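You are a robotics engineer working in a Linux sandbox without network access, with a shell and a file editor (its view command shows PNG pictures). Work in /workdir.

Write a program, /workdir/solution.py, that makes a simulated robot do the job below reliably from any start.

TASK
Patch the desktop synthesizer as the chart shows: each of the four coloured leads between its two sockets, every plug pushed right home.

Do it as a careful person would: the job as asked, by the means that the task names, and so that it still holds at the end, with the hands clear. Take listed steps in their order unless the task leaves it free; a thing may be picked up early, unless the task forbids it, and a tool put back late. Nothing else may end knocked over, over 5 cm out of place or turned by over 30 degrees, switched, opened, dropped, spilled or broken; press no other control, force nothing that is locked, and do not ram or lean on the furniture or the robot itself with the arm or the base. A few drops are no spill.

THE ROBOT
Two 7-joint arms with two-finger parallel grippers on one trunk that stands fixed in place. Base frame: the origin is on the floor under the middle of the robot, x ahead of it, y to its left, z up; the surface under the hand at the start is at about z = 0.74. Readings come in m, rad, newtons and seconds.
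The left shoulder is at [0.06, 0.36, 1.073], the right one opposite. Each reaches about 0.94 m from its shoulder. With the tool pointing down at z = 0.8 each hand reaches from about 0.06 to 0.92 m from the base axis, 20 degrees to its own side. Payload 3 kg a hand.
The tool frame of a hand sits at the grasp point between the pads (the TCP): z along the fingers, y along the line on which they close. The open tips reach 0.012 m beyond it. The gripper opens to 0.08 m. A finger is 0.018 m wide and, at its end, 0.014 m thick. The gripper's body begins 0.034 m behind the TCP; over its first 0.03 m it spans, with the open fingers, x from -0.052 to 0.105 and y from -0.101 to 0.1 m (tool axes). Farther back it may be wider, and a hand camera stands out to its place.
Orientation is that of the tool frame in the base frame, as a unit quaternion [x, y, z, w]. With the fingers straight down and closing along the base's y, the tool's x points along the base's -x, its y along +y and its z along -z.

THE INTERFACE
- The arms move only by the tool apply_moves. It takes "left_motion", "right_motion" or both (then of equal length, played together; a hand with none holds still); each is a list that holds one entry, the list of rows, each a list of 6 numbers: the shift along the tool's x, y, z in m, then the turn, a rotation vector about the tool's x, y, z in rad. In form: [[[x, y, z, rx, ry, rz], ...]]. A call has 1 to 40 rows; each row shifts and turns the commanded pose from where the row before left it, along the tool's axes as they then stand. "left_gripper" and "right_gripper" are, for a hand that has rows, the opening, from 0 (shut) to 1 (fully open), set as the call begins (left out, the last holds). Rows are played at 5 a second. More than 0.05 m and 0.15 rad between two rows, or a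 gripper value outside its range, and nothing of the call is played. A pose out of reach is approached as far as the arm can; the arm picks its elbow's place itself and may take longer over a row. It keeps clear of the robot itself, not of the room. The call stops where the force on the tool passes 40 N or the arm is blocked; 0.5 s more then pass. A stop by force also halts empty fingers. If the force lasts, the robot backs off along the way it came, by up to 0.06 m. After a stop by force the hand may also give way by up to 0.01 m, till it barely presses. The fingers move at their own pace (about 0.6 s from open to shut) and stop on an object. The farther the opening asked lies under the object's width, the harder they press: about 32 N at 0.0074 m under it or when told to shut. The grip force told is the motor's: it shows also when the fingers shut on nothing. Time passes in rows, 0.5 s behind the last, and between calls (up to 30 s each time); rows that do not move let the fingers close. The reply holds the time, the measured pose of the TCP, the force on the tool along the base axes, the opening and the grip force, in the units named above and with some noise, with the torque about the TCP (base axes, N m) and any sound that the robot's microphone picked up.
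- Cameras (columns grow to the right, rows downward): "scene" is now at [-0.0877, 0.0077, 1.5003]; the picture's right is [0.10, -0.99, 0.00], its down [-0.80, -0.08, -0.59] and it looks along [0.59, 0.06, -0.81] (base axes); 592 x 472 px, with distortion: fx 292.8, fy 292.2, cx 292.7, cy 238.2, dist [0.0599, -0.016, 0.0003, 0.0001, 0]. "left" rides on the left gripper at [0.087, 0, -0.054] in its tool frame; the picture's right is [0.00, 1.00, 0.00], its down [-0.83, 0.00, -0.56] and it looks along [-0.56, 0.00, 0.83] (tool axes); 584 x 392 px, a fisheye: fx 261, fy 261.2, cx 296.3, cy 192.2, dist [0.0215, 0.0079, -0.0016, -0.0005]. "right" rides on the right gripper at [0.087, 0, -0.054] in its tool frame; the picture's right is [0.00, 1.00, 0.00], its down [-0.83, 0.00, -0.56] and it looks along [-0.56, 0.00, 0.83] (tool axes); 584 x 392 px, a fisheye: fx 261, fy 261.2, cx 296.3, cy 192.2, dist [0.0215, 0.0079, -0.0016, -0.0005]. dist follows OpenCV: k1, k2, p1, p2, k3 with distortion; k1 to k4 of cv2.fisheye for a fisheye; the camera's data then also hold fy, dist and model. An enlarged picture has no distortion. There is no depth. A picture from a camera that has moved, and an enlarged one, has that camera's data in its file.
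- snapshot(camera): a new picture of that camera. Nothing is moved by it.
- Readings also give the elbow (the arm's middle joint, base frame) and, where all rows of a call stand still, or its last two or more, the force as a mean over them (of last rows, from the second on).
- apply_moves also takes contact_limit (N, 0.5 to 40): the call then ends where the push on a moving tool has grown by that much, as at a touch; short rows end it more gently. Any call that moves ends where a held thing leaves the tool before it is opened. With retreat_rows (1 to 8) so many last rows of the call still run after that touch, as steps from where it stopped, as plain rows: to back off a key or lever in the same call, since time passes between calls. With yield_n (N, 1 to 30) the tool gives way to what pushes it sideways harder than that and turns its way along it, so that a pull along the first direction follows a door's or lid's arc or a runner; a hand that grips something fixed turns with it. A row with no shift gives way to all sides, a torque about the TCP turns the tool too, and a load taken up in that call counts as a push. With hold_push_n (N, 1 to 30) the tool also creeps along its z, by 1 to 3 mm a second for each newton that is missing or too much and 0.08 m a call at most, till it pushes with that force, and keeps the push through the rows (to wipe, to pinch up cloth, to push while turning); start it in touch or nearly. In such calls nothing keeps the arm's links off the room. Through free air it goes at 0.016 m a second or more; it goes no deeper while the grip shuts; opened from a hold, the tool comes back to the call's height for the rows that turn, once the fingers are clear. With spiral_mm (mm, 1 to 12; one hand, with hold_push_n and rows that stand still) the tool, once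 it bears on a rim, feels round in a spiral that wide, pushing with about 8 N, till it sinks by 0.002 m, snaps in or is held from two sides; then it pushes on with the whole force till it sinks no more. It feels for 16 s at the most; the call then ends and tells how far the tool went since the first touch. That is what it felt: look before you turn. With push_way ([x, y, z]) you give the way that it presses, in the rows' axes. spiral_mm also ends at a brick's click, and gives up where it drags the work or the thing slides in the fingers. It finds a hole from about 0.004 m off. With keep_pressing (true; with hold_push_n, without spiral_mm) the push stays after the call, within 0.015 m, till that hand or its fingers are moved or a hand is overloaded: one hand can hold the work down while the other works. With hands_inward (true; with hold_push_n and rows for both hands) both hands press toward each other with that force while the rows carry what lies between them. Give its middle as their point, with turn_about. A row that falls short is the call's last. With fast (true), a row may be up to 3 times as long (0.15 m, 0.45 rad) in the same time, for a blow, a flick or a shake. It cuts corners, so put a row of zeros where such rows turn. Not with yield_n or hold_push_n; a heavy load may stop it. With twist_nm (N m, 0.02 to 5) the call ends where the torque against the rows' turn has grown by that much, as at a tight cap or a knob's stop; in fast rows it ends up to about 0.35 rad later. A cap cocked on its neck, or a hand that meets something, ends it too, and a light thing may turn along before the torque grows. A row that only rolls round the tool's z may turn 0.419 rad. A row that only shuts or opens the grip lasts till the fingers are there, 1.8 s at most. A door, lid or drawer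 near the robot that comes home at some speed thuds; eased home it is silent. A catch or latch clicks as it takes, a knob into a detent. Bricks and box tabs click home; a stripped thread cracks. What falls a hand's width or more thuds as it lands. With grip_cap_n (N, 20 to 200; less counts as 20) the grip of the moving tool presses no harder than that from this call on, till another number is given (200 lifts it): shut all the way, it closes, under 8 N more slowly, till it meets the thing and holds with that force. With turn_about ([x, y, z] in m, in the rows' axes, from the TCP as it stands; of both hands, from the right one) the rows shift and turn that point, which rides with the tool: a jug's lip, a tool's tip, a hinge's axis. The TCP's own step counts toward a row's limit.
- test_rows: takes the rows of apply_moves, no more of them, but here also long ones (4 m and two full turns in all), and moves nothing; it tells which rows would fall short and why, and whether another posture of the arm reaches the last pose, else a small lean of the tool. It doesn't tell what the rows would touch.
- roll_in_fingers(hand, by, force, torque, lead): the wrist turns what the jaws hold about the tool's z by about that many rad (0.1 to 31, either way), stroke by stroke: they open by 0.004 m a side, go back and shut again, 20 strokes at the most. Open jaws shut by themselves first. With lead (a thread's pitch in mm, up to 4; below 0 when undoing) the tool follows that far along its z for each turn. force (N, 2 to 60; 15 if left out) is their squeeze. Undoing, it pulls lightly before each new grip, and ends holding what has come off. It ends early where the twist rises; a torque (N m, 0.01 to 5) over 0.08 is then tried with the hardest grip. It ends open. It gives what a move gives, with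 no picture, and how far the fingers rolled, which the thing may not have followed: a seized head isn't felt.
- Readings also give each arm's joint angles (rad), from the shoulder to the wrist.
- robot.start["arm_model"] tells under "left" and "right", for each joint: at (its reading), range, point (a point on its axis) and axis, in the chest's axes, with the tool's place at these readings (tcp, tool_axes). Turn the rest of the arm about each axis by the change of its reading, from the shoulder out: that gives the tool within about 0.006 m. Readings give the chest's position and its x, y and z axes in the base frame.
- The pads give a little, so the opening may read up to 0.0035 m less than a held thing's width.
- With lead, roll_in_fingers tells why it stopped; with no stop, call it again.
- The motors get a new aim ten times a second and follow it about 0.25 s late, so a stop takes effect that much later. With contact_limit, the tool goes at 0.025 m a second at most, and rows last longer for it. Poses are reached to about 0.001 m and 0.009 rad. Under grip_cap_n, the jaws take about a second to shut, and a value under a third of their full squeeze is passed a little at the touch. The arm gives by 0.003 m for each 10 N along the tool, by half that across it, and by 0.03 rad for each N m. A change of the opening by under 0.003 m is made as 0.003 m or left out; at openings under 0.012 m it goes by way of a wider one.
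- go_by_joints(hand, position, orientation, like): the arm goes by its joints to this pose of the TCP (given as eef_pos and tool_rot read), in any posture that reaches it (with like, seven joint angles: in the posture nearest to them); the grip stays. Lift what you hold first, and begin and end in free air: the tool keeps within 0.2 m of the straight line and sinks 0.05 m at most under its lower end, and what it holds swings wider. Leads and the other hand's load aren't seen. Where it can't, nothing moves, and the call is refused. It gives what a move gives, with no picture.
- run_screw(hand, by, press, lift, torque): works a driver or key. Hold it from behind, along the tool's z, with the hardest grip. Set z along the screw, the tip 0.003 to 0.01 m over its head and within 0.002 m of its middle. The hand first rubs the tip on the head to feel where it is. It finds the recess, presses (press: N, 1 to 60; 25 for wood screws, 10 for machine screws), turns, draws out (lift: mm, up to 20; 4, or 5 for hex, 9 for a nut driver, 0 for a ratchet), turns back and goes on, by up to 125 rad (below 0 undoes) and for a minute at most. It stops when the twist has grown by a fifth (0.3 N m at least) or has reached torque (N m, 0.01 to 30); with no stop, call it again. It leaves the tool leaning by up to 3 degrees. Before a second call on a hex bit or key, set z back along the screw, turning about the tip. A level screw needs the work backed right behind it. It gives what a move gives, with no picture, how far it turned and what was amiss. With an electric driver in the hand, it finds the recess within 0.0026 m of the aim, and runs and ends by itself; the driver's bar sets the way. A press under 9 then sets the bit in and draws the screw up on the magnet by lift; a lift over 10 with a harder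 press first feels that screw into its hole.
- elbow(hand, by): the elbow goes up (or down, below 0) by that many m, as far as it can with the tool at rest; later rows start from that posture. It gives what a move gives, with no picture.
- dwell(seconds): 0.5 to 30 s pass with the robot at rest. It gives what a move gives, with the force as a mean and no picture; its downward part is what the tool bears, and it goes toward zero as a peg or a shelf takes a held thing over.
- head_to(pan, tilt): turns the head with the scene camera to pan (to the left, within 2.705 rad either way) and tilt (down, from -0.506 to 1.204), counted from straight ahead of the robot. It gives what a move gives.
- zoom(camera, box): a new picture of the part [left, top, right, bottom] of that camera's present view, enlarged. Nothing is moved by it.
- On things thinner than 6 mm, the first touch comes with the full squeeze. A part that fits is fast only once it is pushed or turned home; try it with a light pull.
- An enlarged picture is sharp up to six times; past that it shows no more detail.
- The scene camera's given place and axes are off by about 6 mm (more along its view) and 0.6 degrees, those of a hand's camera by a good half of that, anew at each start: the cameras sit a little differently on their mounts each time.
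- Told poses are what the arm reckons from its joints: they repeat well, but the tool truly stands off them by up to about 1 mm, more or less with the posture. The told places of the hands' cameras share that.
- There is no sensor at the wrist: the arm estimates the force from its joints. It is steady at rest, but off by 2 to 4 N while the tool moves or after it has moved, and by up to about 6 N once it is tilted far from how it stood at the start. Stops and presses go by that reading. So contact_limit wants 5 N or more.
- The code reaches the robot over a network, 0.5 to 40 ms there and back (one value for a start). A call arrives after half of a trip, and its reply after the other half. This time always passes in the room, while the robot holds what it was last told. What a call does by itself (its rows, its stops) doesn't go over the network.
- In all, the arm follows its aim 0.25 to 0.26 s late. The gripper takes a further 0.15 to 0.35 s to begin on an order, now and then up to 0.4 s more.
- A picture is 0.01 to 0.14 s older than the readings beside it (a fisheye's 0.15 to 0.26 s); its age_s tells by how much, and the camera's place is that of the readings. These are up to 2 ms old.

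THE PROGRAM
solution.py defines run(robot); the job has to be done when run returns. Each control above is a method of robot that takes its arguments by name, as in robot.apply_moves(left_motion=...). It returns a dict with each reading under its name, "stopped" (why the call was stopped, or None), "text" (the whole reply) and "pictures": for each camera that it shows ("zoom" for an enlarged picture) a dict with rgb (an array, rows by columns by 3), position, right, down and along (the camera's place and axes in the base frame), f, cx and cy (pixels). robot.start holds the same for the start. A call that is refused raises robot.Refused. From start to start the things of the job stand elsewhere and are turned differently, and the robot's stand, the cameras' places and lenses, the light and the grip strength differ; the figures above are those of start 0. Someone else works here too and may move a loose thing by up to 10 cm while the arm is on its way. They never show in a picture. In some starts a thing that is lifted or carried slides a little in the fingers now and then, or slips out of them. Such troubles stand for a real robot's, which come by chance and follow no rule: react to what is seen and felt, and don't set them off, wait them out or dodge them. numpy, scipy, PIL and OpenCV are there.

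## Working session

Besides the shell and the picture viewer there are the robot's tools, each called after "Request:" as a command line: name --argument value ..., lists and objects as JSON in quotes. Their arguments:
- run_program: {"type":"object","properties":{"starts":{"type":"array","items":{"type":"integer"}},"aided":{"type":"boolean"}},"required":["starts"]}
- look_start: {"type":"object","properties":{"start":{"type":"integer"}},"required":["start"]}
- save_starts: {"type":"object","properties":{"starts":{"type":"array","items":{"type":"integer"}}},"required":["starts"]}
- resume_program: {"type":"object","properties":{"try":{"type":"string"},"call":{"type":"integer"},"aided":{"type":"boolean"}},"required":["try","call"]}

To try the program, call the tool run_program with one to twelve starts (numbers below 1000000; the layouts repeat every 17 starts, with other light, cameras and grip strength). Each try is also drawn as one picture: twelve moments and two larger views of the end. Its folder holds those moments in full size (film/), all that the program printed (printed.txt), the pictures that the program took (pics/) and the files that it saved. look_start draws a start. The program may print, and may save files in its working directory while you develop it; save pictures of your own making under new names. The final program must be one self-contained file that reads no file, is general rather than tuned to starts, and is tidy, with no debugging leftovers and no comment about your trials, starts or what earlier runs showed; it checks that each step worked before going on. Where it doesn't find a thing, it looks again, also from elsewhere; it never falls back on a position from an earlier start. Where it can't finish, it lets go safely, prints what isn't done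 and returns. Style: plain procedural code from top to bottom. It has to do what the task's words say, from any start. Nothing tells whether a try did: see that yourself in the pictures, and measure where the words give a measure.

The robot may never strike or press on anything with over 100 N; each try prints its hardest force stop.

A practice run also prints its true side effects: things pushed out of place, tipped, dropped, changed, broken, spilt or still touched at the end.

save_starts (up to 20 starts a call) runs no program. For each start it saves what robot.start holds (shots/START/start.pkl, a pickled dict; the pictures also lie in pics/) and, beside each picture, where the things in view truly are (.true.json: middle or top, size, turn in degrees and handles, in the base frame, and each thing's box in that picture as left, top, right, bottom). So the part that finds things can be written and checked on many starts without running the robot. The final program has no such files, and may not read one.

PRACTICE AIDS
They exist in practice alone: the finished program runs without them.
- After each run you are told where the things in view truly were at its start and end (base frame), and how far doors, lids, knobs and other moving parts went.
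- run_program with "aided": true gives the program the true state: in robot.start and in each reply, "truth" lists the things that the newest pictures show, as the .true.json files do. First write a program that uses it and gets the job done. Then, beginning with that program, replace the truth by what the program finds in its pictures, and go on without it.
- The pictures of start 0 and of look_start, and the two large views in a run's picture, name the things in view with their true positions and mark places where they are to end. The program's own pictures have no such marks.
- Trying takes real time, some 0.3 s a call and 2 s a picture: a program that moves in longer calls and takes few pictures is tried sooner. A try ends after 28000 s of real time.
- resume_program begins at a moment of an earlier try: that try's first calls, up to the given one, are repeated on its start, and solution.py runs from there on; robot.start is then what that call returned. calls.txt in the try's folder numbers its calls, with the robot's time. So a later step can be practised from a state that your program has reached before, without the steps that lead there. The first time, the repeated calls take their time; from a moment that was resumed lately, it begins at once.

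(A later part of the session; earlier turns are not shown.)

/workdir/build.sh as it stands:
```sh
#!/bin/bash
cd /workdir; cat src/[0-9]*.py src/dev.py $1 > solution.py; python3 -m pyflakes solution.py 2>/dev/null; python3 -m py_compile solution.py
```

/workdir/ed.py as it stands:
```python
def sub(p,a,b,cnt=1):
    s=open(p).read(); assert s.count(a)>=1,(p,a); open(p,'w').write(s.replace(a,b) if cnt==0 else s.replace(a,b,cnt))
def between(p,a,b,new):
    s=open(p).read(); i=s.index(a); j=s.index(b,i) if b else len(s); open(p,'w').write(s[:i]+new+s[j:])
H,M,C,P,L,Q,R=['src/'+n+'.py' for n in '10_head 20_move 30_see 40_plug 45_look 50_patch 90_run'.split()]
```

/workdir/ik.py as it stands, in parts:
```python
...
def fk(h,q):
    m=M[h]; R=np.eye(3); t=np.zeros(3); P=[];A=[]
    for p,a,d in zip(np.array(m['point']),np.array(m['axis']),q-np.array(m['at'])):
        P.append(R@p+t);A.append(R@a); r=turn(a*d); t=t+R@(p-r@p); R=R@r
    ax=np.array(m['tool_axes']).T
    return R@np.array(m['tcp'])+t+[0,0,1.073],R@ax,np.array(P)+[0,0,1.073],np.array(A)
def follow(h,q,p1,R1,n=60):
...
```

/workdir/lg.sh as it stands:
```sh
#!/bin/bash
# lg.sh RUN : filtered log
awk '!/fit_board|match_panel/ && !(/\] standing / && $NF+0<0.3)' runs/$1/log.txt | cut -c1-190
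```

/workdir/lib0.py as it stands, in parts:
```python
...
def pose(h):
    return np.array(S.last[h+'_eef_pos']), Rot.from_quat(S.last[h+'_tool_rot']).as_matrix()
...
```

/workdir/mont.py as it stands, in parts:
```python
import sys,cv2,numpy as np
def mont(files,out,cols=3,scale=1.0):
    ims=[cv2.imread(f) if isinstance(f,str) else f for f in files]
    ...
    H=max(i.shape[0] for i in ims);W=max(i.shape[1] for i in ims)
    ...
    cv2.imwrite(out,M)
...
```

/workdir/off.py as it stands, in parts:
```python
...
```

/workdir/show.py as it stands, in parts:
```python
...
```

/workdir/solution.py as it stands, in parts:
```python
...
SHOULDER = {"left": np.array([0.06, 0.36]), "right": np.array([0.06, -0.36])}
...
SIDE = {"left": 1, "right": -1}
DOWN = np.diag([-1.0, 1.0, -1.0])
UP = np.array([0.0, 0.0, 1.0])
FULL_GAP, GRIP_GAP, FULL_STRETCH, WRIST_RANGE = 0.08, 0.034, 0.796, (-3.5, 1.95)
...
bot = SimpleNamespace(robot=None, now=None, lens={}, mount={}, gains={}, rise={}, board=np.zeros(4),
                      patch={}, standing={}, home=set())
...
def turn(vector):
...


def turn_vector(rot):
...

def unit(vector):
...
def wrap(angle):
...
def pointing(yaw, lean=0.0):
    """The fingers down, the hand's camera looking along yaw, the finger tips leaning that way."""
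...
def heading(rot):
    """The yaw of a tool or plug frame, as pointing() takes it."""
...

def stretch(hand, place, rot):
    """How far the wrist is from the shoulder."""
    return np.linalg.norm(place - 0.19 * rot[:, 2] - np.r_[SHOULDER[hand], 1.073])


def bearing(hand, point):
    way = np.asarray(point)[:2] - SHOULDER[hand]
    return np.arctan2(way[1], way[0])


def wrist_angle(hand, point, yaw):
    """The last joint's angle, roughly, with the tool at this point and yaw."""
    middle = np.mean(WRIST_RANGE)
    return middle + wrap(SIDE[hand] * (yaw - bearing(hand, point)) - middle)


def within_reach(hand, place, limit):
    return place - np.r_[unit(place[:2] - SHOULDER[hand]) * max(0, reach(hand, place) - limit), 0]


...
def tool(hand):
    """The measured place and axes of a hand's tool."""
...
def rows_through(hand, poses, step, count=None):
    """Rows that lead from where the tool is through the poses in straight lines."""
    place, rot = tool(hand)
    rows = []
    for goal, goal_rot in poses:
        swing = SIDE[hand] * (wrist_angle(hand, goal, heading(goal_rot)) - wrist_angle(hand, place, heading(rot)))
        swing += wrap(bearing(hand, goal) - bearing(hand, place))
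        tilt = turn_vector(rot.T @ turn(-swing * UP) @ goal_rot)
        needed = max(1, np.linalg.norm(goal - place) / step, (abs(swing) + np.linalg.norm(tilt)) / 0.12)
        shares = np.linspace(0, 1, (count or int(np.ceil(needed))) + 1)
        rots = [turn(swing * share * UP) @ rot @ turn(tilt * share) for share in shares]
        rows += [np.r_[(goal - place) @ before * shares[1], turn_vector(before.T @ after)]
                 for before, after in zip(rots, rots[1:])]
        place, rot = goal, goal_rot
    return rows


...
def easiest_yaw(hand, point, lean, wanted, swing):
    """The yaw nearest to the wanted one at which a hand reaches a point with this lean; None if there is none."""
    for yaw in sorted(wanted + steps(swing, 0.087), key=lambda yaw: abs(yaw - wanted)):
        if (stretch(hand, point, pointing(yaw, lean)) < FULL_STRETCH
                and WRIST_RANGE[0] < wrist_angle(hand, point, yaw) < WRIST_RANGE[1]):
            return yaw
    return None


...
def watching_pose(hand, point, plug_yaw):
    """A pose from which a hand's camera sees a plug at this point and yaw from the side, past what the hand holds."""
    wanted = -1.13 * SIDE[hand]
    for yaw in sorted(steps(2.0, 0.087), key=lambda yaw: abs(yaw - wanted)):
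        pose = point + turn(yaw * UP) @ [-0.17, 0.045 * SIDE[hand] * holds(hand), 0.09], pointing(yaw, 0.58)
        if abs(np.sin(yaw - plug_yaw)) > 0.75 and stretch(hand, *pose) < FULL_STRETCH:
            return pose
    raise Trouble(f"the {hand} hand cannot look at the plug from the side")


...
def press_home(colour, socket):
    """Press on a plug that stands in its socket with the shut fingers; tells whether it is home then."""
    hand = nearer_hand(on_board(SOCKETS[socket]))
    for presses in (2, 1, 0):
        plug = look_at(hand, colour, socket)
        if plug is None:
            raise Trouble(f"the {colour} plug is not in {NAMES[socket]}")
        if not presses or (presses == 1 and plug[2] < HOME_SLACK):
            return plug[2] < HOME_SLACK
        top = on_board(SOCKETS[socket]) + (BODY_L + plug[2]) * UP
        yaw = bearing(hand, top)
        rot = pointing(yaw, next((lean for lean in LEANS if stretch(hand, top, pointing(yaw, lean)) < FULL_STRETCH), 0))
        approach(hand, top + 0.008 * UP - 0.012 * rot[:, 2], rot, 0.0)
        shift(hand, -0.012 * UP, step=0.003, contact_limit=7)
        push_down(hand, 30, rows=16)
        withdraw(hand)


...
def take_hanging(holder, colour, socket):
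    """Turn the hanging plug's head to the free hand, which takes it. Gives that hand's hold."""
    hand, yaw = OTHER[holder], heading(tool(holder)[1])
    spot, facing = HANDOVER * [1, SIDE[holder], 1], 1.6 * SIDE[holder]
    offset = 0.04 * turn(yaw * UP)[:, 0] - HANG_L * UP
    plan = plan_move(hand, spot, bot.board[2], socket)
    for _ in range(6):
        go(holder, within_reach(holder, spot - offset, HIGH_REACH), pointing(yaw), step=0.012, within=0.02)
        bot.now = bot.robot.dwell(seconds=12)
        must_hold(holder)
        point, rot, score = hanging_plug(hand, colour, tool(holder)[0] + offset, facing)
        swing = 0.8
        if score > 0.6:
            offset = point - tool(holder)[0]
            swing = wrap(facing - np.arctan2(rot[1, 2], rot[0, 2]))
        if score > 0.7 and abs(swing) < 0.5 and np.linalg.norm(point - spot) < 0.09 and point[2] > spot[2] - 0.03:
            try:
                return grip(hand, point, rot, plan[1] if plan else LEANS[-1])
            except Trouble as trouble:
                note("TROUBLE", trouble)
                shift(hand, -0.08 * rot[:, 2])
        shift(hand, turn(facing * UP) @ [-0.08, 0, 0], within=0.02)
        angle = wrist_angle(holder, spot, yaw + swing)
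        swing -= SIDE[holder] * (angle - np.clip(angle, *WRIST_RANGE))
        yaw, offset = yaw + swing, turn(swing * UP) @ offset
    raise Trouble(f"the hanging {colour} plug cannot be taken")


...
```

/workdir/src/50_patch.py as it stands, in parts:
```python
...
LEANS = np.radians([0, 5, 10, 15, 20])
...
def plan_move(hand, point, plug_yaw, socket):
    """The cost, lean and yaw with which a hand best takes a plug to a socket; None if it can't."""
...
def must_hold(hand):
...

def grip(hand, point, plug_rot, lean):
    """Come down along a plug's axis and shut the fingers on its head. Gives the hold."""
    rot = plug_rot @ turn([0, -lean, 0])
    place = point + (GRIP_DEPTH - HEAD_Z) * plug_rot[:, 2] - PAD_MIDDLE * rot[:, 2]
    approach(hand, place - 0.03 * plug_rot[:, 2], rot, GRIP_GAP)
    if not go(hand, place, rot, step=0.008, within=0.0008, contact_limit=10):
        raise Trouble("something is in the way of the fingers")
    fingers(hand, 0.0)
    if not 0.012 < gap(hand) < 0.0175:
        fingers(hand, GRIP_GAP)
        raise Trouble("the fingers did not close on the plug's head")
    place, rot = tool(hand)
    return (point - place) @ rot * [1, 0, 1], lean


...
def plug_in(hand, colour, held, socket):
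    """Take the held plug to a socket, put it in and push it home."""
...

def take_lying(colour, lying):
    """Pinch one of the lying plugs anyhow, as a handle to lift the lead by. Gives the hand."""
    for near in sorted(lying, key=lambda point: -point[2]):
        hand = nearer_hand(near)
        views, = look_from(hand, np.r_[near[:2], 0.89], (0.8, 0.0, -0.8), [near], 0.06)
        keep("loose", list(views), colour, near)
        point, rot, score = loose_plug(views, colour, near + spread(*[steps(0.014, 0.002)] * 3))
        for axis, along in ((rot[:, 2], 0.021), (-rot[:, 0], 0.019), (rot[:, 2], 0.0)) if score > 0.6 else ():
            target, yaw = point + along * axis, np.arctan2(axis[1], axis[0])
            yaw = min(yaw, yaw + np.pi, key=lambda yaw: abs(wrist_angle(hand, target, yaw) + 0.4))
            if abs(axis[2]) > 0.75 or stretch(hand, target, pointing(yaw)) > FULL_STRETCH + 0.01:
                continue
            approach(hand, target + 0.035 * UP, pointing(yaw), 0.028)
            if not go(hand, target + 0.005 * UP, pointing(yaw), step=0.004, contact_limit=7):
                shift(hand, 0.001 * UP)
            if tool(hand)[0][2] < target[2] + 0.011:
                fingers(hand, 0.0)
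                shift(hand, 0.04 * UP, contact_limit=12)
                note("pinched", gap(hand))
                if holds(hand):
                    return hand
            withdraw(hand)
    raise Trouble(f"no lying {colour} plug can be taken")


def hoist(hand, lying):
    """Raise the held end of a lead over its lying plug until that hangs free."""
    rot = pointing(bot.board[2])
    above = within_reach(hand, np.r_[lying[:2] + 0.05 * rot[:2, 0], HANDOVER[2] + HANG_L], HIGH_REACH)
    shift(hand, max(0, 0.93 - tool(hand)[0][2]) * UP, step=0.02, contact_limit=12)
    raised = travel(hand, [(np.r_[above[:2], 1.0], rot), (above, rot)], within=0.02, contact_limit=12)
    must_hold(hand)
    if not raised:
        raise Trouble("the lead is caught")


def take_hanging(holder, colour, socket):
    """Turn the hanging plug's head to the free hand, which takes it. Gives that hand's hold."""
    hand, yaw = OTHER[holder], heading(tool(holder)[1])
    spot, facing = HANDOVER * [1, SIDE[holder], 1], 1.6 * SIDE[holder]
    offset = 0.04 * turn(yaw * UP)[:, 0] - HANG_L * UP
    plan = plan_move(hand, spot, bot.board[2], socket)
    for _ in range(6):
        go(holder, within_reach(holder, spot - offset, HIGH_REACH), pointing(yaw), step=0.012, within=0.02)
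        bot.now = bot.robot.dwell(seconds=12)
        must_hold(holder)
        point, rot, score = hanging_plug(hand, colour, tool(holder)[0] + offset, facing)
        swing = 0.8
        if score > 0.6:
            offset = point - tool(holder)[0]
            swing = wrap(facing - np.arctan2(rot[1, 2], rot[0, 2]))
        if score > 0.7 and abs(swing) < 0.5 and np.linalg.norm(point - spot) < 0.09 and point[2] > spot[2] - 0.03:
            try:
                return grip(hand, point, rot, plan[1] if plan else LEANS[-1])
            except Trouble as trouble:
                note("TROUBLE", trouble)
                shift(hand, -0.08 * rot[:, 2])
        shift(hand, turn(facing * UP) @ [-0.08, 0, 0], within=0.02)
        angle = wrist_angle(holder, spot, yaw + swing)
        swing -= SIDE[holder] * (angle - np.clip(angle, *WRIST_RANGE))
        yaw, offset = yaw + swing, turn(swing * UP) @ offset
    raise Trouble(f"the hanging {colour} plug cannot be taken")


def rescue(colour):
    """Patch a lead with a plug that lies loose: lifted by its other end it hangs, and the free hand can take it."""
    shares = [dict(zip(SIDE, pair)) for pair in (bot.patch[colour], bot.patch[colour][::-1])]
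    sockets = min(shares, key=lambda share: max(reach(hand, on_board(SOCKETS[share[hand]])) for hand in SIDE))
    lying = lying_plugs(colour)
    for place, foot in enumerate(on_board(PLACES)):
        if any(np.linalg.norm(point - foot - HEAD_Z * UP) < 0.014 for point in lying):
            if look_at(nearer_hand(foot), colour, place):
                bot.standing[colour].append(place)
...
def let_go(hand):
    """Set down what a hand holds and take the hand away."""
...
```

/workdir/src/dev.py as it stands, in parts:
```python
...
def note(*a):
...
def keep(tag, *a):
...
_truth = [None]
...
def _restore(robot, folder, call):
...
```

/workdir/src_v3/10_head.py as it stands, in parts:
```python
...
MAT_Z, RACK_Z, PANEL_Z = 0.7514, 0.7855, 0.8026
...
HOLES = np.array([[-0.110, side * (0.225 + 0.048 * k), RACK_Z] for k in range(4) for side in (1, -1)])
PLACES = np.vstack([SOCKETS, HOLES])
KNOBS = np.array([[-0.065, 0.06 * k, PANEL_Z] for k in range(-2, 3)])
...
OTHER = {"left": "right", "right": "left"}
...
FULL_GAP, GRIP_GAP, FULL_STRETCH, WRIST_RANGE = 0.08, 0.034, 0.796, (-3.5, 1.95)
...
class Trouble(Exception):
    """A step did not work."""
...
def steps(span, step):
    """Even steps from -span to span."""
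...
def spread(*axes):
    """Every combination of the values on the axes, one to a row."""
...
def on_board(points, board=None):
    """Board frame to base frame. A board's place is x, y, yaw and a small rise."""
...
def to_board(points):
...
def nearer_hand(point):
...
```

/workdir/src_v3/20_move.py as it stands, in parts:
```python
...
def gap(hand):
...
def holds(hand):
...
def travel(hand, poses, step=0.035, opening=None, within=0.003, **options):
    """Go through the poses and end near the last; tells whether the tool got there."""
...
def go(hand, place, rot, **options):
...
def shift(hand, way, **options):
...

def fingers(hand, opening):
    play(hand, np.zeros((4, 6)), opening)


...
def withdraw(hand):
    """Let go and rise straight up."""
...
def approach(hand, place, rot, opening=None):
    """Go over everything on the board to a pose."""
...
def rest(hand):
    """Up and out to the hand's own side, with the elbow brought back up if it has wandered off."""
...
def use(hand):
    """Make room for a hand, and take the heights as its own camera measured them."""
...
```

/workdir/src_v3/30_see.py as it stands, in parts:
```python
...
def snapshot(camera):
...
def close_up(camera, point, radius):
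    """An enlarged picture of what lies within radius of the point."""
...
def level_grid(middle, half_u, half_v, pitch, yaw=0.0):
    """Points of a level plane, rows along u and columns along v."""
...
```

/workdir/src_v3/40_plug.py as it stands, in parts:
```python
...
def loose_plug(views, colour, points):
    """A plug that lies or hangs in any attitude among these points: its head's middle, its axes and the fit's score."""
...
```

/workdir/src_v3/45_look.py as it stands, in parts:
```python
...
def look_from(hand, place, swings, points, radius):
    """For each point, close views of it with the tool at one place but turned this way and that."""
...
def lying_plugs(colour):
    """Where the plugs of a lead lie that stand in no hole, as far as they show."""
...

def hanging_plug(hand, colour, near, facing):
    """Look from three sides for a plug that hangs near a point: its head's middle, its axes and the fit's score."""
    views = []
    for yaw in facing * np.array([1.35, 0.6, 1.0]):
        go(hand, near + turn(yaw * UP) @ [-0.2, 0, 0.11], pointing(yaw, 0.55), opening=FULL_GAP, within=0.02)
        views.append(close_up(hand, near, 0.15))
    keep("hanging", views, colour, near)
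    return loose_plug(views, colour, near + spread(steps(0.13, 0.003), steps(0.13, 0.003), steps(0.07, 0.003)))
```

View /workdir/runs/025_start6/film.png

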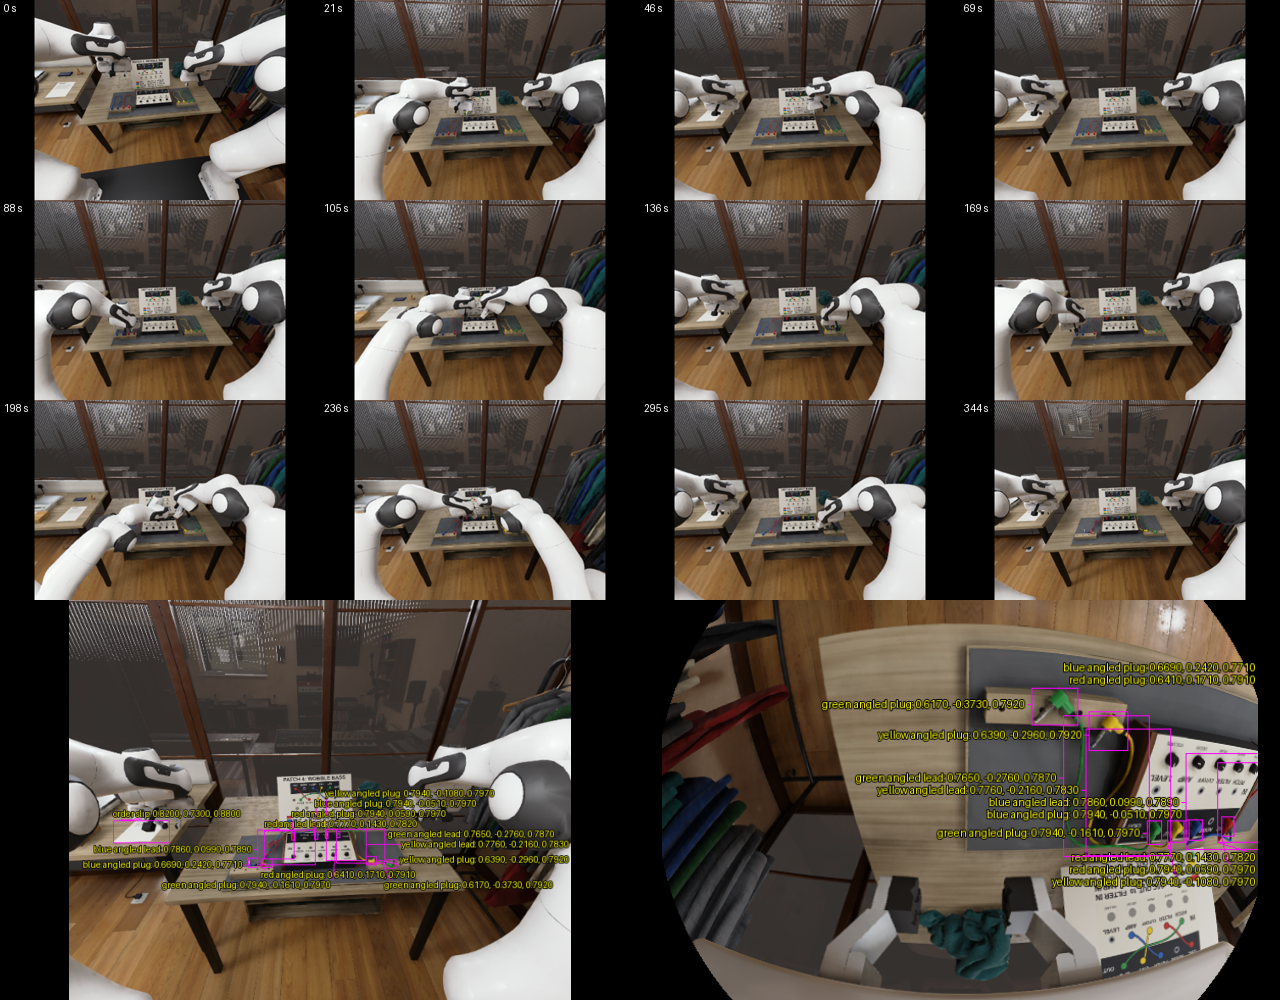

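```bash
cd /workdir && cat > t3.py <<'E'
from ik import *
from solution import heading, wrist_angle, wrap, bearing, stretch, WRIST_RANGE
np.set_printoptions(precision=2,suppress=True,linewidth=200)
def path(h,q,p1,R1,n=12):
    p0,R0,_,_=fk(h,q)
    swing=SIDE[h]*(wrist_angle(h,p1,heading(R1))-wrist_angle(h,p0,heading(R0)))+wrap(bearing(h,p1)-bearing(h,p0))
    tilt=turn_vector(R0.T@turn(-swing*UP)@R1); m=9;zz=9
    for s in np.linspace(0,1,n)[1:]:
        q,mm,z,el=follow(h,q,p0+(p1-p0)*s,turn(swing*s*UP)@R0@turn(tilt*s),5); m=min(m,mm); zz=min(zz,z)
    return q,m,zz,el
for A in ('left',):
  B='right' if A=='left' else 'left'; s=SIDE[A]
  for y in (-0.2,0.0,0.25):
    spot=np.array([0.6,y*s,0.93]); facing=1.6*s
    RA=pointing(facing-np.pi,0.785); 
    q=np.array([-0.2,0.15,0,2,0,1,-0.2]); q=follow(A,q,np.array([0.62,0.3*s,0.9]),DOWN)[0]
    q,m,z,el=path(A,q,spot+0.033*RA[:,0],RA); print('A',y,q,round(m,2),round(z,2),el,stretch(A,spot,RA).round(2))
    for roll in np.arange(-180,180,45):
        d=RA[:,0]; arm=turn(d*np.radians(roll))@RA[:,1]
        P=np.column_stack([-arm,np.cross(d,-arm),d])
        q=np.array([-0.2,0.15,0,2,0,1,-0.2]); q=follow(B,q,np.array([0.62,-0.48*s,1.03]),DOWN)[0]
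        q,m0,_,_=path(B,q,spot+turn(facing*UP)@[-0.15,0,0.11],pointing(facing,0.55))
        q,m1,z,el=path(B,q,spot-0.1*d,P)
        q,m,z,el=path(B,q,spot,P)
        print('  B',roll,arm,'wa',round(wrist_angle(B,spot,heading(P)),2),q,round(min(m,m0,m1),2),round(z,2),el)
E
python3 t3.py
```

```text
A -0.2 [-0.06  1.02  0.94  1.71 -0.22  0.27 -0.94] 0.69 0.98 [0.36 0.31 1.2 ] 0.68
  B -180 [-1.   -0.03  0.  ] wa -2.88 [-0.11  0.28  0.22  2.17  0.98  0.92 -3.78] -0.13 1.0 [ 0.23 -0.36  1.35]
  B -135 [-0.72  0.48  0.5 ] wa -1.93 [-0.1   0.28  0.22  2.17  0.99  0.92 -3.  ] 0.65 1.0 [ 0.23 -0.36  1.35]
  B -90 [-0.02  0.71  0.71] wa -1.31 [-0.08  0.28  0.19  2.17  0.99  0.92 -2.21] 0.81 1.0 [ 0.23 -0.36  1.35]
  B -45 [0.69 0.52 0.5 ] wa -0.7 [-0.06  0.28  0.17  2.17  1.    0.93 -1.43] 0.81 1.0 [ 0.23 -0.36  1.35]
  B 0 [1.   0.03 0.  ] wa 0.26 [-0.04  0.28  0.15  2.17  1.    0.93 -0.65] 0.81 1.0 [ 0.23 -0.35  1.35]
  B 45 [ 0.72 -0.48 -0.5 ] wa 1.21 [-0.04  0.28  0.15  2.17  1.    0.93  0.14] 0.81 1.0 [ 0.23 -0.35  1.35]
  B 90 [ 0.02 -0.71 -0.71] wa 1.83 [-0.08  0.28  0.19  2.17  0.99  0.92  0.93] 0.78 1.0 [ 0.23 -0.36  1.35]
  B 135 [-0.69 -0.52 -0.5 ] wa -3.84 [-0.73  1.26  1.32  1.49 -3.62 -0.96 -0.45] -0.76 1.0 [ 0.34 -0.5   1.15]
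A 0.0 [-0.6   0.83  1.1   2.14  0.1   0.29 -1.4 ] 0.7 0.98 [0.32 0.44 1.26] 0.58
  B -180 [-1.   -0.03  0.  ] wa -2.58 [ 0.06  0.45  0.46  2.    1.    0.62 -3.53] 0.12 1.0 [ 0.26 -0.31  1.33]
  B -135 [-0.72  0.48  0.5 ] wa -1.63 [ 0.11  0.44  0.41  2.    1.02  0.64 -2.76] 0.78 1.0 [ 0.26 -0.31  1.33]
  B -90 [-0.02  0.71  0.71] wa -1.01 [ 0.14  0.43  0.37  2.    1.04  0.65 -1.98] 0.78 1.0 [ 0.26 -0.3   1.33]
  B -45 [0.69 0.52 0.5 ] wa -0.4 [ 0.17  0.43  0.34  2.    1.06  0.66 -1.2 ] 0.78 1.0 [ 0.25 -0.3   1.33]
  B 0 [1.   0.03 0.  ] wa 0.56 [ 0.2   0.42  0.31  2.    1.07  0.67 -0.42] 0.78 1.0 [ 0.25 -0.3   1.33]
  B 45 [ 0.72 -0.48 -0.5 ] wa 1.51 [0.23 0.42 0.27 2.   1.08 0.68 0.36] 0.78 1.0 [ 0.25 -0.29  1.33]
  B 90 [ 0.02 -0.71 -0.71] wa 2.13 [0.25 0.42 0.25 1.99 1.09 0.69 1.14] 0.78 1.0 [ 0.25 -0.29  1.33]
  B 135 [-0.69 -0.52 -0.5 ] wa -3.54 [-0.02  0.47  0.55  2.01  0.95  0.59 -4.29] -0.64 1.0 [ 0.27 -0.32  1.32]
A 0.25 [-0.87  0.45  0.87  2.22  0.68  0.76 -2.12] 0.65 0.98 [0.23 0.46 1.34] 0.54
  B -180 [-1.   -0.03  0.  ] wa -2.32 [ 0.21  1.01  0.8   1.44  0.02  0.41 -2.63] 0.72 1.0 [ 0.34 -0.24  1.19]
  B -135 [-0.72  0.48  0.5 ] wa -1.37 [ 0.31  0.94  0.67  1.43  0.27  0.42 -2.  ] 0.79 1.0 [ 0.32 -0.22  1.21]
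  B -90 [-0.02  0.71  0.71] wa -0.75 [ 0.39  0.89  0.56  1.42  0.45  0.45 -1.32] 0.81 1.0 [ 0.31 -0.21  1.22]
  B -45 [0.69 0.52 0.5 ] wa -0.14 [ 0.46  0.87  0.46  1.41  0.58  0.47 -0.6 ] 0.81 1.0 [ 0.3  -0.2   1.22]
  B 0 [1.   0.03 0.  ] wa 0.82 [0.53 0.85 0.37 1.4  0.69 0.5  0.13] 0.81 1.0 [ 0.29 -0.19  1.22]
  B 45 [ 0.72 -0.48 -0.5 ] wa 1.77 [0.61 0.83 0.26 1.39 0.81 0.54 0.87] 0.81 1.0 [ 0.28 -0.18  1.23]
  B 90 [ 0.02 -0.71 -0.71] wa -3.9 [  0.76   7.9  -42.   -18.98 -10.63  11.33  -7.42] -39.74 0.79 [ 0.36 -0.23  1.07]
  B 135 [-0.69 -0.52 -0.5 ] wa -3.28 [ 0.12  1.1   0.93  1.43 -0.27  0.42 -3.25] 0.38 1.0 [ 0.35 -0.26  1.17]
```

```bash
cd /workdir && cat > e.py <<'E'
from ed import *
between(H,'def wrist_angle','def within_reach','''def wrist_angle(hand, place, rot):
    """The last joint's angle, roughly, with the tool at this pose and the elbow up."""
    x, y, _ = (0.6 * to_wrist(hand, place, rot) - 0.24 * UP) @ rot
    middle = np.mean(WRIST_RANGE)
    return middle + wrap(SIDE[hand] * np.arctan2(-y, -x) - middle)


def reaches(hand, place, rot):
    return (np.linalg.norm(to_wrist(hand, place, rot)) < FULL_STRETCH
            and WRIST_RANGE[0] < wrist_angle(hand, place, rot) < WRIST_RANGE[1])


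''')
between(H,'def stretch','def bearing','''def to_wrist(hand, place, rot):
    """The way from the shoulder to the wrist."""
    return place - 0.19 * rot[:, 2] - np.r_[SHOULDER[hand], 1.073]


''')
between(M,'''        swing = SIDE[hand] * (wrist''','''        rows += [''','''        sine = np.cross(rot[:, 2], goal_rot[:, 2])
        tilt = unit(sine) * np.arctan2(np.linalg.norm(sine), rot[:, 2] @ goal_rot[:, 2])
        first, tilted, last = (wrist_angle(hand, *pose) for pose in ((place, rot), (goal, turn(tilt) @ rot), (goal, goal_rot)))
        roll = SIDE[hand] * (first + wrap(tilted - first) - last)
        needed = max(1, np.linalg.norm(goal - place) / step, np.hypot(roll, np.linalg.norm(tilt)) / 0.11)
        shares = np.linspace(0, 1, (count or int(np.ceil(needed))) + 1)
        rots = [turn(tilt * share) @ rot @ turn(roll * share * UP) for share in shares]
''')
sub(Q,'''        if (stretch(hand, point, pointing(yaw, lean)) < FULL_STRETCH
                and WRIST_RANGE[0] < wrist_angle(hand, point, yaw) < WRIST_RANGE[1]):
''','''        if reaches(hand, point, pointing(yaw, lean)):
''')
sub(Q,'and stretch(hand, *pose) < FULL_STRETCH:','and reaches(hand, *pose):')
sub(Q,'if stretch(hand, top, pointing(yaw, lean)) < FULL_STRETCH), 0))','if reaches(hand, top, pointing(yaw, lean))), 0))')
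sub(Q,'angle = wrist_angle(holder, spot, yaw + swing)','angle = wrist_angle(holder, tool(holder)[0], pointing(yaw + swing))')
E
python3 e.py && ./build.sh; cat > t3.py <<'E'
from ik import *
import solution as S
from solution import heading, wrist_angle, wrap, bearing, WRIST_RANGE, reaches
from scipy.spatial.transform import Rotation
np.set_printoptions(precision=2,suppress=True,linewidth=200)
def path(h,q,p1,R1):
    p,R,_,_=fk(h,q); S.bot.now={h+'_eef_pos':p,h+'_tool_rot':Rotation.from_matrix(R).as_quat()}
    m=9
    for row in S.rows_through(h,[(p1,R1)],0.035):
        assert np.linalg.norm(row[3:])<0.15
        p=p+R@row[:3]; R=R@turn(row[3:]); q,mm,z,el=follow(h,q,p,R,3); m=min(m,mm)
    assert np.linalg.norm(p-p1)<1e-3 and np.linalg.norm(R-R1)<1e-2,(p-p1,R-R1)
    return q,m
for A in ('left','right'):
  B='right' if A=='left' else 'left'; s=SIDE[A]
  for y in (-0.2,0.0,0.25):
    spot=np.array([0.6,y*s,0.93]); facing=1.6*s
    RA=pointing(facing-np.pi,0.785); 
    q=np.array([-0.2,0.15,0,2,0,1,-0.2]); q=follow(A,q,np.array([0.62,0.3*s,0.9]),DOWN)[0]
    q,m=path(A,q,spot+0.033*RA[:,0],RA); print('A',y,q,round(m,2),wrist_angle(A,spot,RA).round(2))
    for roll in np.arange(-180,180,30):
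        d=RA[:,0]; arm=turn(d*np.radians(roll))@RA[:,1]
        P=np.column_stack([-arm,np.cross(d,-arm),d])
        if not reaches(B,spot,P): print('  B',roll,'no'); continue
        q=np.array([-0.2,0.15,0,2,0,1,-0.2]); q=follow(B,q,np.array([0.62,-0.48*s,1.03]),DOWN)[0]
        q,m0=path(B,q,spot+turn(facing*UP)@[-0.15,0,0.11],pointing(facing,0.55))
        q,m1=path(B,q,spot-0.1*d,P)
        q,m=path(B,q,spot,P); q7=q[6]
        q,m2=path(B,q,np.array([0.72,y*s*0.5,0.88]),pointing(0,0.2))
        print('  B',roll,'wa',round(wrist_angle(B,spot,P),2),round(q7,2),round(min(m,m0,m1,m2),2),end=';')
    print()
E
python3 t3.py
```

```text
A -0.2 [ 0.05  0.91  0.82  1.71  0.18  0.27 -1.21] 0.82 -1.53
  B -180 no
  B -150 wa -3.1 -3.25 0.4;  B -120 wa -2.57 -2.72 0.87;  B -90 wa -2.05 -2.2 0.87;  B -60 wa -1.53 -1.68 0.87;  B -30 wa -1.0 -1.16 0.87;  B 0 wa -0.48 -0.64 0.87;  B 30 wa 0.05 -0.12 0.87;  B 60 wa 0.57 0.4 0.87;  B 90 wa 1.09 0.93 0.87;  B 120 wa 1.62 1.45 0.57;  B 150 no

A 0.0 [-0.4   0.64  0.93  2.1   0.65  0.37 -1.79] 0.86 -1.79
  B -180 wa -3.39 -3.52 0.13;  B -150 wa -2.87 -3.0 0.65;  B -120 wa -2.35 -2.48 0.9;  B -90 wa -1.82 -1.96 0.91;  B -60 wa -1.3 -1.45 0.93;  B -30 wa -0.77 -0.93 0.93;  B 0 wa -0.25 -0.41 0.93;  B 30 wa 0.27 0.11 0.93;  B 60 wa 0.8 0.63 0.93;  B 90 wa 1.32 1.15 0.89;  B 120 wa 1.84 1.67 0.36;  B 150 no

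A 0.25 [-0.61  0.36  0.61  2.21  0.83  0.84 -2.21] 0.82 -2.07
  B -180 wa -3.08 -2.69 0.63;  B -150 wa -2.55 -2.24 0.63;  B -120 wa -2.03 -1.78 0.63;  B -90 wa -1.51 -1.32 0.64;  B -60 wa -0.98 -0.84 0.64;  B -30 wa -0.46 -0.36 0.65;  B 0 wa 0.06 0.13 0.65;  B 30 wa 0.59 0.62 0.66;  B 60 wa 1.11 1.12 0.66;  B 90 wa 1.63 1.62 0.46;  B 120 no
  B 150 no

A -0.2 [ 0.05  0.91  0.82  1.71  0.18  0.27 -1.21] 0.82 -1.53
  B -180 wa -0.48 -0.64 0.87;  B -150 wa -1.0 -1.16 0.87;  B -120 wa -1.53 -1.68 0.87;  B -90 wa -2.05 -2.2 0.87;  B -60 wa -2.57 -2.72 0.87;  B -30 wa -3.1 -3.25 0.4;  B 0 no
  B 30 no
  B 60 wa 1.62 1.45 0.57;  B 90 wa 1.09 0.93 0.87;  B 120 wa 0.57 0.4 0.87;  B 150 wa 0.05 -0.12 0.87;
A 0.0 [-0.4   0.64  0.93  2.1   0.65  0.37 -1.79] 0.86 -1.79
  B -180 wa -0.25 -0.41 0.93;  B -150 wa -0.77 -0.93 0.93;  B -120 wa -1.3 -1.45 0.93;  B -90 wa -1.82 -1.96 0.91;  B -60 wa -2.35 -2.48 0.9;  B -30 wa -2.87 -3.0 0.65;  B 0 wa -3.39 -3.52 0.13;  B 30 no
  B 60 wa 1.84 1.67 0.36;  B 90 wa 1.32 1.15 0.89;  B 120 wa 0.8 0.63 0.93;  B 150 wa 0.27 0.11 0.93;
A 0.25 [-0.61  0.36  0.61  2.21  0.83  0.84 -2.21] 0.82 -2.07
  B -180 wa 0.06 0.13 0.65;  B -150 wa -0.46 -0.36 0.65;  B -120 wa -0.98 -0.84 0.64;  B -90 wa -1.51 -1.32 0.64;  B -60 wa -2.03 -1.78 0.63;  B -30 wa -2.55 -2.24 0.63;  B 0 wa -3.08 -2.69 0.63;  B 30 no
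  B 60 no
  B 90 wa 1.63 1.62 0.46;  B 120 wa 1.11 1.12 0.66;  B 150 wa 0.59 0.62 0.66;
```

```bash
cd /workdir && cat > e.py <<'E'
from ed import *
between(L,'def hanging_plug',None,'''def plug_in_air(hand, colour, near, facing, span):
    """Look from three sides for a plug within a span of a point: its head's middle, its axes and the fit's score."""
    views = []
    for yaw in facing + np.sign(facing) * np.array([0.55, -0.65, 0.0]):
        go(hand, near + turn(yaw * UP) @ [-0.15 - 0.4 * span, 0, 0.11], pointing(yaw, 0.55), opening=FULL_GAP, within=0.02)
        views.append(close_up(hand, near, span + 0.03))
    keep("hanging", views, colour, near)
    return loose_plug(views, colour, near + spread(steps(span, 0.003), steps(span, 0.003), steps(span / 2, 0.003)))
''')
sub(Q,'hanging_plug(hand, colour, tool(holder)[0] + offset, facing)','plug_in_air(hand, colour, tool(holder)[0] + offset, facing, 0.13)')
sub(Q,'''def grip(hand, point, plug_rot, lean):''','''def grip(hand, point, plug_rot, lean, opening=GRIP_GAP):''')
sub(Q,'''    approach(hand, place - 0.03 * plug_rot[:, 2], rot, GRIP_GAP)''','''    approach(hand, place - 0.03 * plug_rot[:, 2], rot, opening)''')
sub(Q,'''        fingers(hand, GRIP_GAP)
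        raise Trouble("the fingers did not''','''        fingers(hand, opening)
        raise Trouble("the fingers did not''')
between(Q,'def take_lying','def hoist','''def body_clears(place, rot):
    """Whether the gripper's body keeps off the mat and all that stands on it, with the tool at this pose."""
    tops = [level_grid(middle, half_u, half_v, 0.01).reshape(-1, 3) for middle, half_u, half_v in (
        ([0, 0, MAT_Z], 0.3, 0.6), ([0, 0, PANEL_Z], 0.1, 0.17), (HOLES[::2].mean(axis=0), 0.02, 0.1),
        (HOLES[1::2].mean(axis=0), 0.02, 0.1))]
    tops += [KNOBS + 0.022 * UP, PLACES[sum(bot.standing.values(), [])] + 0.022 * UP]
    x, y, z = ((on_board(np.vstack(tops)) - place) @ rot).T
    return not np.any((-0.055 < x) & (x < 0.108) & (abs(y) < 0.104) & (z < -0.031))


def pinch(hand, target, rots):
    """Lift a thin thing with the finger tips, in the first of these attitudes that has room; tells whether it held."""
    poses = [(target - 0.007 * rot[:, 2], rot) for rot in rots]
    place, rot = next((pose for pose in poses if reaches(hand, *pose) and body_clears(*pose)), (None, None))
    if place is None:
        return False
    approach(hand, place - 0.035 * rot[:, 2], rot, 0.022)
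    if not go(hand, place, rot, step=0.004, contact_limit=7):
        shift(hand, 0.001 * UP)
    note("pinch", to_board(target), heading(rot), rot[:, 2], (tool(hand)[0] - place) @ rot * 1000)
    if np.linalg.norm(tool(hand)[0] - place) < 0.0045:
        fingers(hand, 0.0)
        shift(hand, 0.04 * UP, step=0.015)
        note("pinched", gap(hand))
        if holds(hand):
            return True
    withdraw(hand)
    return False


def take_pin(hand, point, rot):
    """Pinch a lying plug's pin, so that its head stands out on the flat side of the gripper."""
    pin = rot[:, 2]
    return pinch(hand, point + 0.032 * pin,
                 [pointing(np.arctan2(-pin[1], -pin[0]) + swing, lean - np.arcsin(pin[2]))
                  for swing in (0, 0.25, -0.25, 0.45, -0.45) for lean in (0.1, 0.0, 0.25, -0.15, 0.45, 0.7)
                  if lean - np.arcsin(pin[2]) > -0.8])


def take_lying(colour, lying):
    """Pinch one of the lying plugs anyhow, as a handle to lift the lead by. Gives the hand."""
    for near in sorted(lying, key=lambda point: -point[2]):
        hand = nearer_hand(near)
        point, rot, score = lying_plug(hand, colour, near)
        if score > 0.6 and take_pin(hand, point, rot):
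            return hand
    raise Trouble(f"no lying {colour} plug can be taken")


def lying_plug(hand, colour, near):
    views, = look_from(hand, np.r_[near[:2], 0.89], (0.8, 0.0, -0.8), [near], 0.06)
    keep("loose", list(views), colour, near)
    return loose_plug(views, colour, near + spread(*[steps(0.014, 0.002)] * 3))


def hand_over(holder, colour, plug_rot, spot, socket):
    """Offer the head of a plug that is held by its pin to the other hand, which takes it. Gives that hand's hold."""
    hand, (place, rot) = OTHER[holder], tool(holder)
    axes = rot.T @ plug_rot
    axes = turn([0, 0, -np.arctan2(axes[1, 2], axes[0, 2])]) @ axes
    lean = 0.785 + np.arcsin(axes[2, 2]) / 2
    facings = SIDE[holder] * (1.5 + np.array([0, -0.25, 0.25, -0.5, 0.5, -0.75]))
    facing = min(facings, key=lambda facing: max(2.2, abs(
        wrist_angle(hand, spot, pointing(facing - np.pi, lean) @ axes) - np.mean(WRIST_RANGE))))
    offered = pointing(facing - np.pi, lean)
    pin = offered @ axes[:, 2]
    arrived = travel(holder, [(np.r_[place[:2], 0.89], rot), (spot + 0.032 * pin - 0.007 * offered[:, 2], offered)],
                     contact_limit=10)
    must_hold(holder)
    if not arrived:
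        raise Trouble("the lead is caught")
    plan = plan_move(hand, spot, bot.board[2], socket)
    note("offered", facing, lean, pin, -offered @ axes[:, 0], plan)
    for _ in range(3):
        point, rot, score = plug_in_air(hand, colour, spot, facing, 0.03)
        must_hold(holder)
        if score > 0.6 and rot[:, 2] @ pin > 0.8:
            go(hand, point - 0.1 * rot[:, 2], rot, within=0.02, opening=0.028)
            try:
                held = grip(hand, point, rot, plan[1] if plan else LEANS[-1], 0.028)
            except Trouble as trouble:
                note("TROUBLE", trouble)
                shift(hand, -0.08 * rot[:, 2])
                continue
            fingers(holder, 0.022)
            shift(holder, 0.05 * pin - 0.02 * offered[:, 2])
            return held
    raise Trouble(f"the {colour} plug cannot be handed over")


''')
sub(Q,'''def rescue(colour):''','''def fetch(colour, socket, near):
    holder = nearer_hand(near)
    point, rot, score = lying_plug(holder, colour, near)
    if not (score > 0.6 and take_pin(holder, point, rot)):
        raise Trouble("no pin")
    spot = on_board([-0.13, np.clip(PLACES[bot.standing[colour][0], 1], -0.15, 0.15), 0.93])
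    held = hand_over(holder, colour, rot, spot, socket)
    use(OTHER[holder])
    plug_in(OTHER[holder], colour, held, socket)


def rescue(colour):''')
E
python3 e.py && cat > x.py <<'E'

def _run(robot):
    _restore(robot, "025_start6", 63)
    for colour in ("red", "yellow", "green", "blue"):
        try:
            near = [np.array(t["centre"]) for t in _truth[0] or bot.robot.snapshot(camera="scene")["truth"] if t["name"] == colour + " angled plug" and t["tilt"] > 30]
            lying = lying_plugs(colour)
            fetch(colour, bot.patch[colour][1], lying[0])
        except Trouble as trouble:
            note("TROUBLE", trouble)
            keep("top", close_up("scene", on_board([-0.1, 0, PANEL_Z + 0.08]), 0.35))
            break
        for hand in SIDE:
            let_go(hand)
        keep("top", close_up("scene", on_board([0, 0, PANEL_Z]), 0.45))
E
sed -i '/near = \[np/d' x.py; ./build.sh x.py
```

```text
(no output)
```

Request:
resume_program --try "025_start6" --call 232 --aided true

```text
start 6: the program crashed; ended at 344 s after 0 calls; force stops 0; side effects: none; picture: runs/026_start6/film.png
truly, at the start (base frame, m): red angled lead middle [0.737, 0.183, 0.766]; red angled plug middle [0.625, 0.207, 0.779], turned -90.0 degrees; red angled plug middle [0.626, 0.159, 0.779], turned -90.0 degrees; blue angled lead middle [0.736, 0.279, 0.766]; blue angled plug middle [0.625, 0.303, 0.779], turned -90.0 degrees; blue angled plug middle [0.625, 0.255, 0.779], turned -90.0 degrees; yellow angled lead middle [0.738, -0.315, 0.766]; yellow angled plug middle [0.627, -0.291, 0.779], turned -90.0 degrees; yellow angled plug middle [0.627, -0.339, 0.779], turned -90.0 degrees; green angled lead middle [0.738, -0.411, 0.766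]; green angled plug middle [0.627, -0.387, 0.779], turned -90.0 degrees; green angled plug middle [0.627, -0.435, 0.779], turned -90.0 degrees; desktop synthesizer middle [0.725, -0.066, 0.782], turned -90.0 degrees; patching board middle [0.715, -0.066, 0.762], turned -90.0 degrees
truly, at the end (base frame, m): red angled lead middle [0.777, 0.143, 0.782]; red angled plug middle [0.794, 0.059, 0.797], turned -85.0 degrees; red angled plug middle [0.641, 0.171, 0.791], turned -81.0 degrees; blue angled lead middle [0.786, 0.099, 0.789]; blue angled plug middle [0.794, -0.051, 0.797], turned -86.0 degrees; blue angled plug middle [0.669, 0.242, 0.771], turned 41.0 degrees; yellow angled lead middle [0.776, -0.216, 0.783]; yellow angled plug middle [0.639, -0.296, 0.792], turned 66.0 degrees; yellow angled plug middle [0.794, -0.108, 0.797], turned -94.0 degrees; green angled lead middle [0.765, -0.276, 0.787]; green angled plug middle [0.617, -0.373, 0.792], turned 58.0 degrees; green angled plug middle [0.794, -0.161, 0.797], turned -88.0 degrees; order slip middle [0.82, 0.73, 0.88], its own corners [[0.715, 0.804, 0.88], [0.715, 0.656, 0.88], [0.925, 0.656, 0.88], [0.925, 0.804, 0.88]], 99% lying open
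Traceback (most recent call last):
  File "solution.py", line 1293, in run
    _run(_Rec(robot))
    ~~~~^^^^^^^^^^^^^
  File "solution.py", line 1318, in _run
    _restore(robot, "025_start6", 63)
    ~~~~~~~~^^^^^^^^^^^^^^^^^^^^^^^^^
  File "solution.py", line 1311, in _restore
    p = sorted(glob.glob(f"/workdir/runs/{folder}/pics/*_{cam}.json"))[-1]
        ~~~~~~~~~~~~~~~~~~~~~~~~~~~~~~~~~~~~~~~~~~~~~~~~~~~~~~~~~~~~~~^^^^
IndexError: list index out of range
```

```bash
cd /workdir && python3 - <<'E'
from ed import *
sub('src/dev.py','f"/workdir/runs/{folder}/pics/*_{cam}.json"','f"/workdir/runs/*{folder[3:]}/pics/*_{cam}.json"')
E
./build.sh x.py
```

```text
(no output)
```

Request:
resume_program --try "025_start6" --call 232 --aided true

```text
start 6: the program ran to its end; ended at 390 s after 32 calls; force stops 0; side effects: none; picture: runs/027_start6/film.png
truly, at the start (base frame, m): red angled lead middle [0.737, 0.183, 0.766]; red angled plug middle [0.625, 0.207, 0.779], turned -90.0 degrees; red angled plug middle [0.626, 0.159, 0.779], turned -90.0 degrees; blue angled lead middle [0.736, 0.279, 0.766]; blue angled plug middle [0.625, 0.303, 0.779], turned -90.0 degrees; blue angled plug middle [0.625, 0.255, 0.779], turned -90.0 degrees; yellow angled lead middle [0.738, -0.315, 0.766]; yellow angled plug middle [0.627, -0.291, 0.779], turned -90.0 degrees; yellow angled plug middle [0.627, -0.339, 0.779], turned -90.0 degrees; green angled lead middle [0.738, -0.411, 0.766]; green angled plug middle [0.627, -0.387, 0.779], turned -90.0 degrees; green angled plug middle [0.627, -0.435, 0.779], turned -90.0 degrees; desktop synthesizer middle [0.725, -0.066, 0.782], turned -90.0 degrees; patching board middle [0.715, -0.066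, 0.762], turned -90.0 degrees
truly, at the end (base frame, m): red angled lead middle [0.777, 0.143, 0.782]; red angled plug middle [0.794, 0.059, 0.797], turned -85.0 degrees; red angled plug middle [0.641, 0.171, 0.791], turned -81.0 degrees; blue angled lead middle [0.786, 0.099, 0.789]; blue angled plug middle [0.794, -0.051, 0.797], turned -86.0 degrees; blue angled plug middle [0.669, 0.242, 0.771], turned 41.0 degrees; yellow angled lead middle [0.776, -0.216, 0.783]; yellow angled plug middle [0.639, -0.296, 0.792], turned 66.0 degrees; yellow angled plug middle [0.794, -0.108, 0.797], turned -94.0 degrees; green angled lead middle [0.765, -0.276, 0.787]; green angled plug middle [0.617, -0.373, 0.792], turned 58.0 degrees; green angled plug middle [0.794, -0.161, 0.797], turned -88.0 degrees; desktop synthesizer middle [0.725, -0.066, 0.782], turned -90.0 degrees; patching board middle [0.715, -0.066, 0.762], turned -90.0 degrees
```

```bash
cd /workdir && ./lg.sh 027_start6; python3 show.py 027_start6 loose,top,hanging 4 0.8
```

```text
[20] thickest red [-0.092  0.252  0.795] [0.    0.636 0.782 0.975 0.986 1.   ]
[30] thickest red [-0.094  0.25   0.798] [0.901 0.958 0.958]
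[30] loose [-0.093  0.25   0.795] [-0.082 -0.975 -0.208] [ 0.992 -0.06  -0.11 ] 1.55
[30] TROUBLE no pin
[32] real time 40.696
```

View /workdir/m.png

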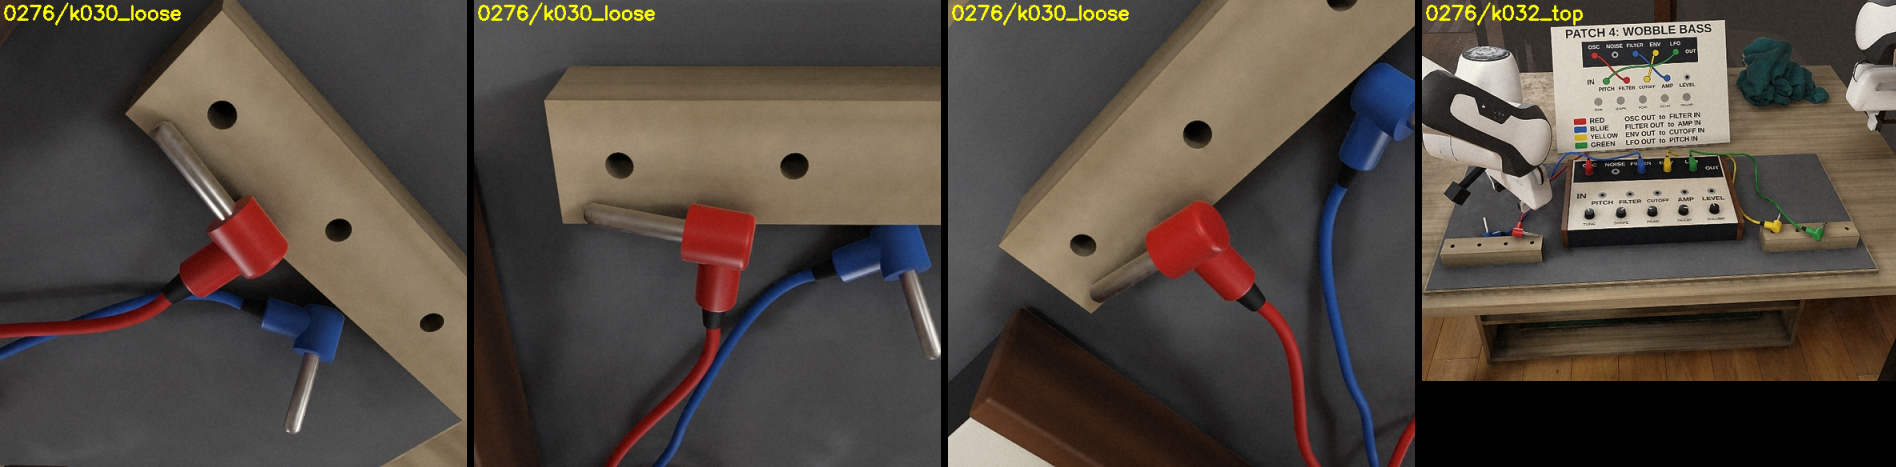

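```bash
cd /workdir && cat > x.py <<'E'

def _run(robot):
    _restore(robot, "025_start6", 63)
    go(  "left", [0.58, 0.15, 1.05], pointing(0.0), opening=0.022)
    go( "right", [0.58, -0.2, 1.10], pointing(1.57, 0.97), opening=0.08)
    for rot in (pointing(0.0), pointing(-1.57), pointing(-1.57, 1.45)):
        go("left", [0.58, 0.15, 1.05], rot)
        keep("shape", close_up("right", tool("left")[0] - 0.05 * rot[:, 2], 0.17), tool("left"))
    rest("left")
    go("right", on_board([-0.065, -0.3, 0.88]), pointing(1.57, 0.6))
    keep("shape", close_up("right", on_board(KNOBS[0]), 0.06), tool("left"))
E
./build.sh x.py
```

```text
(no output)
```

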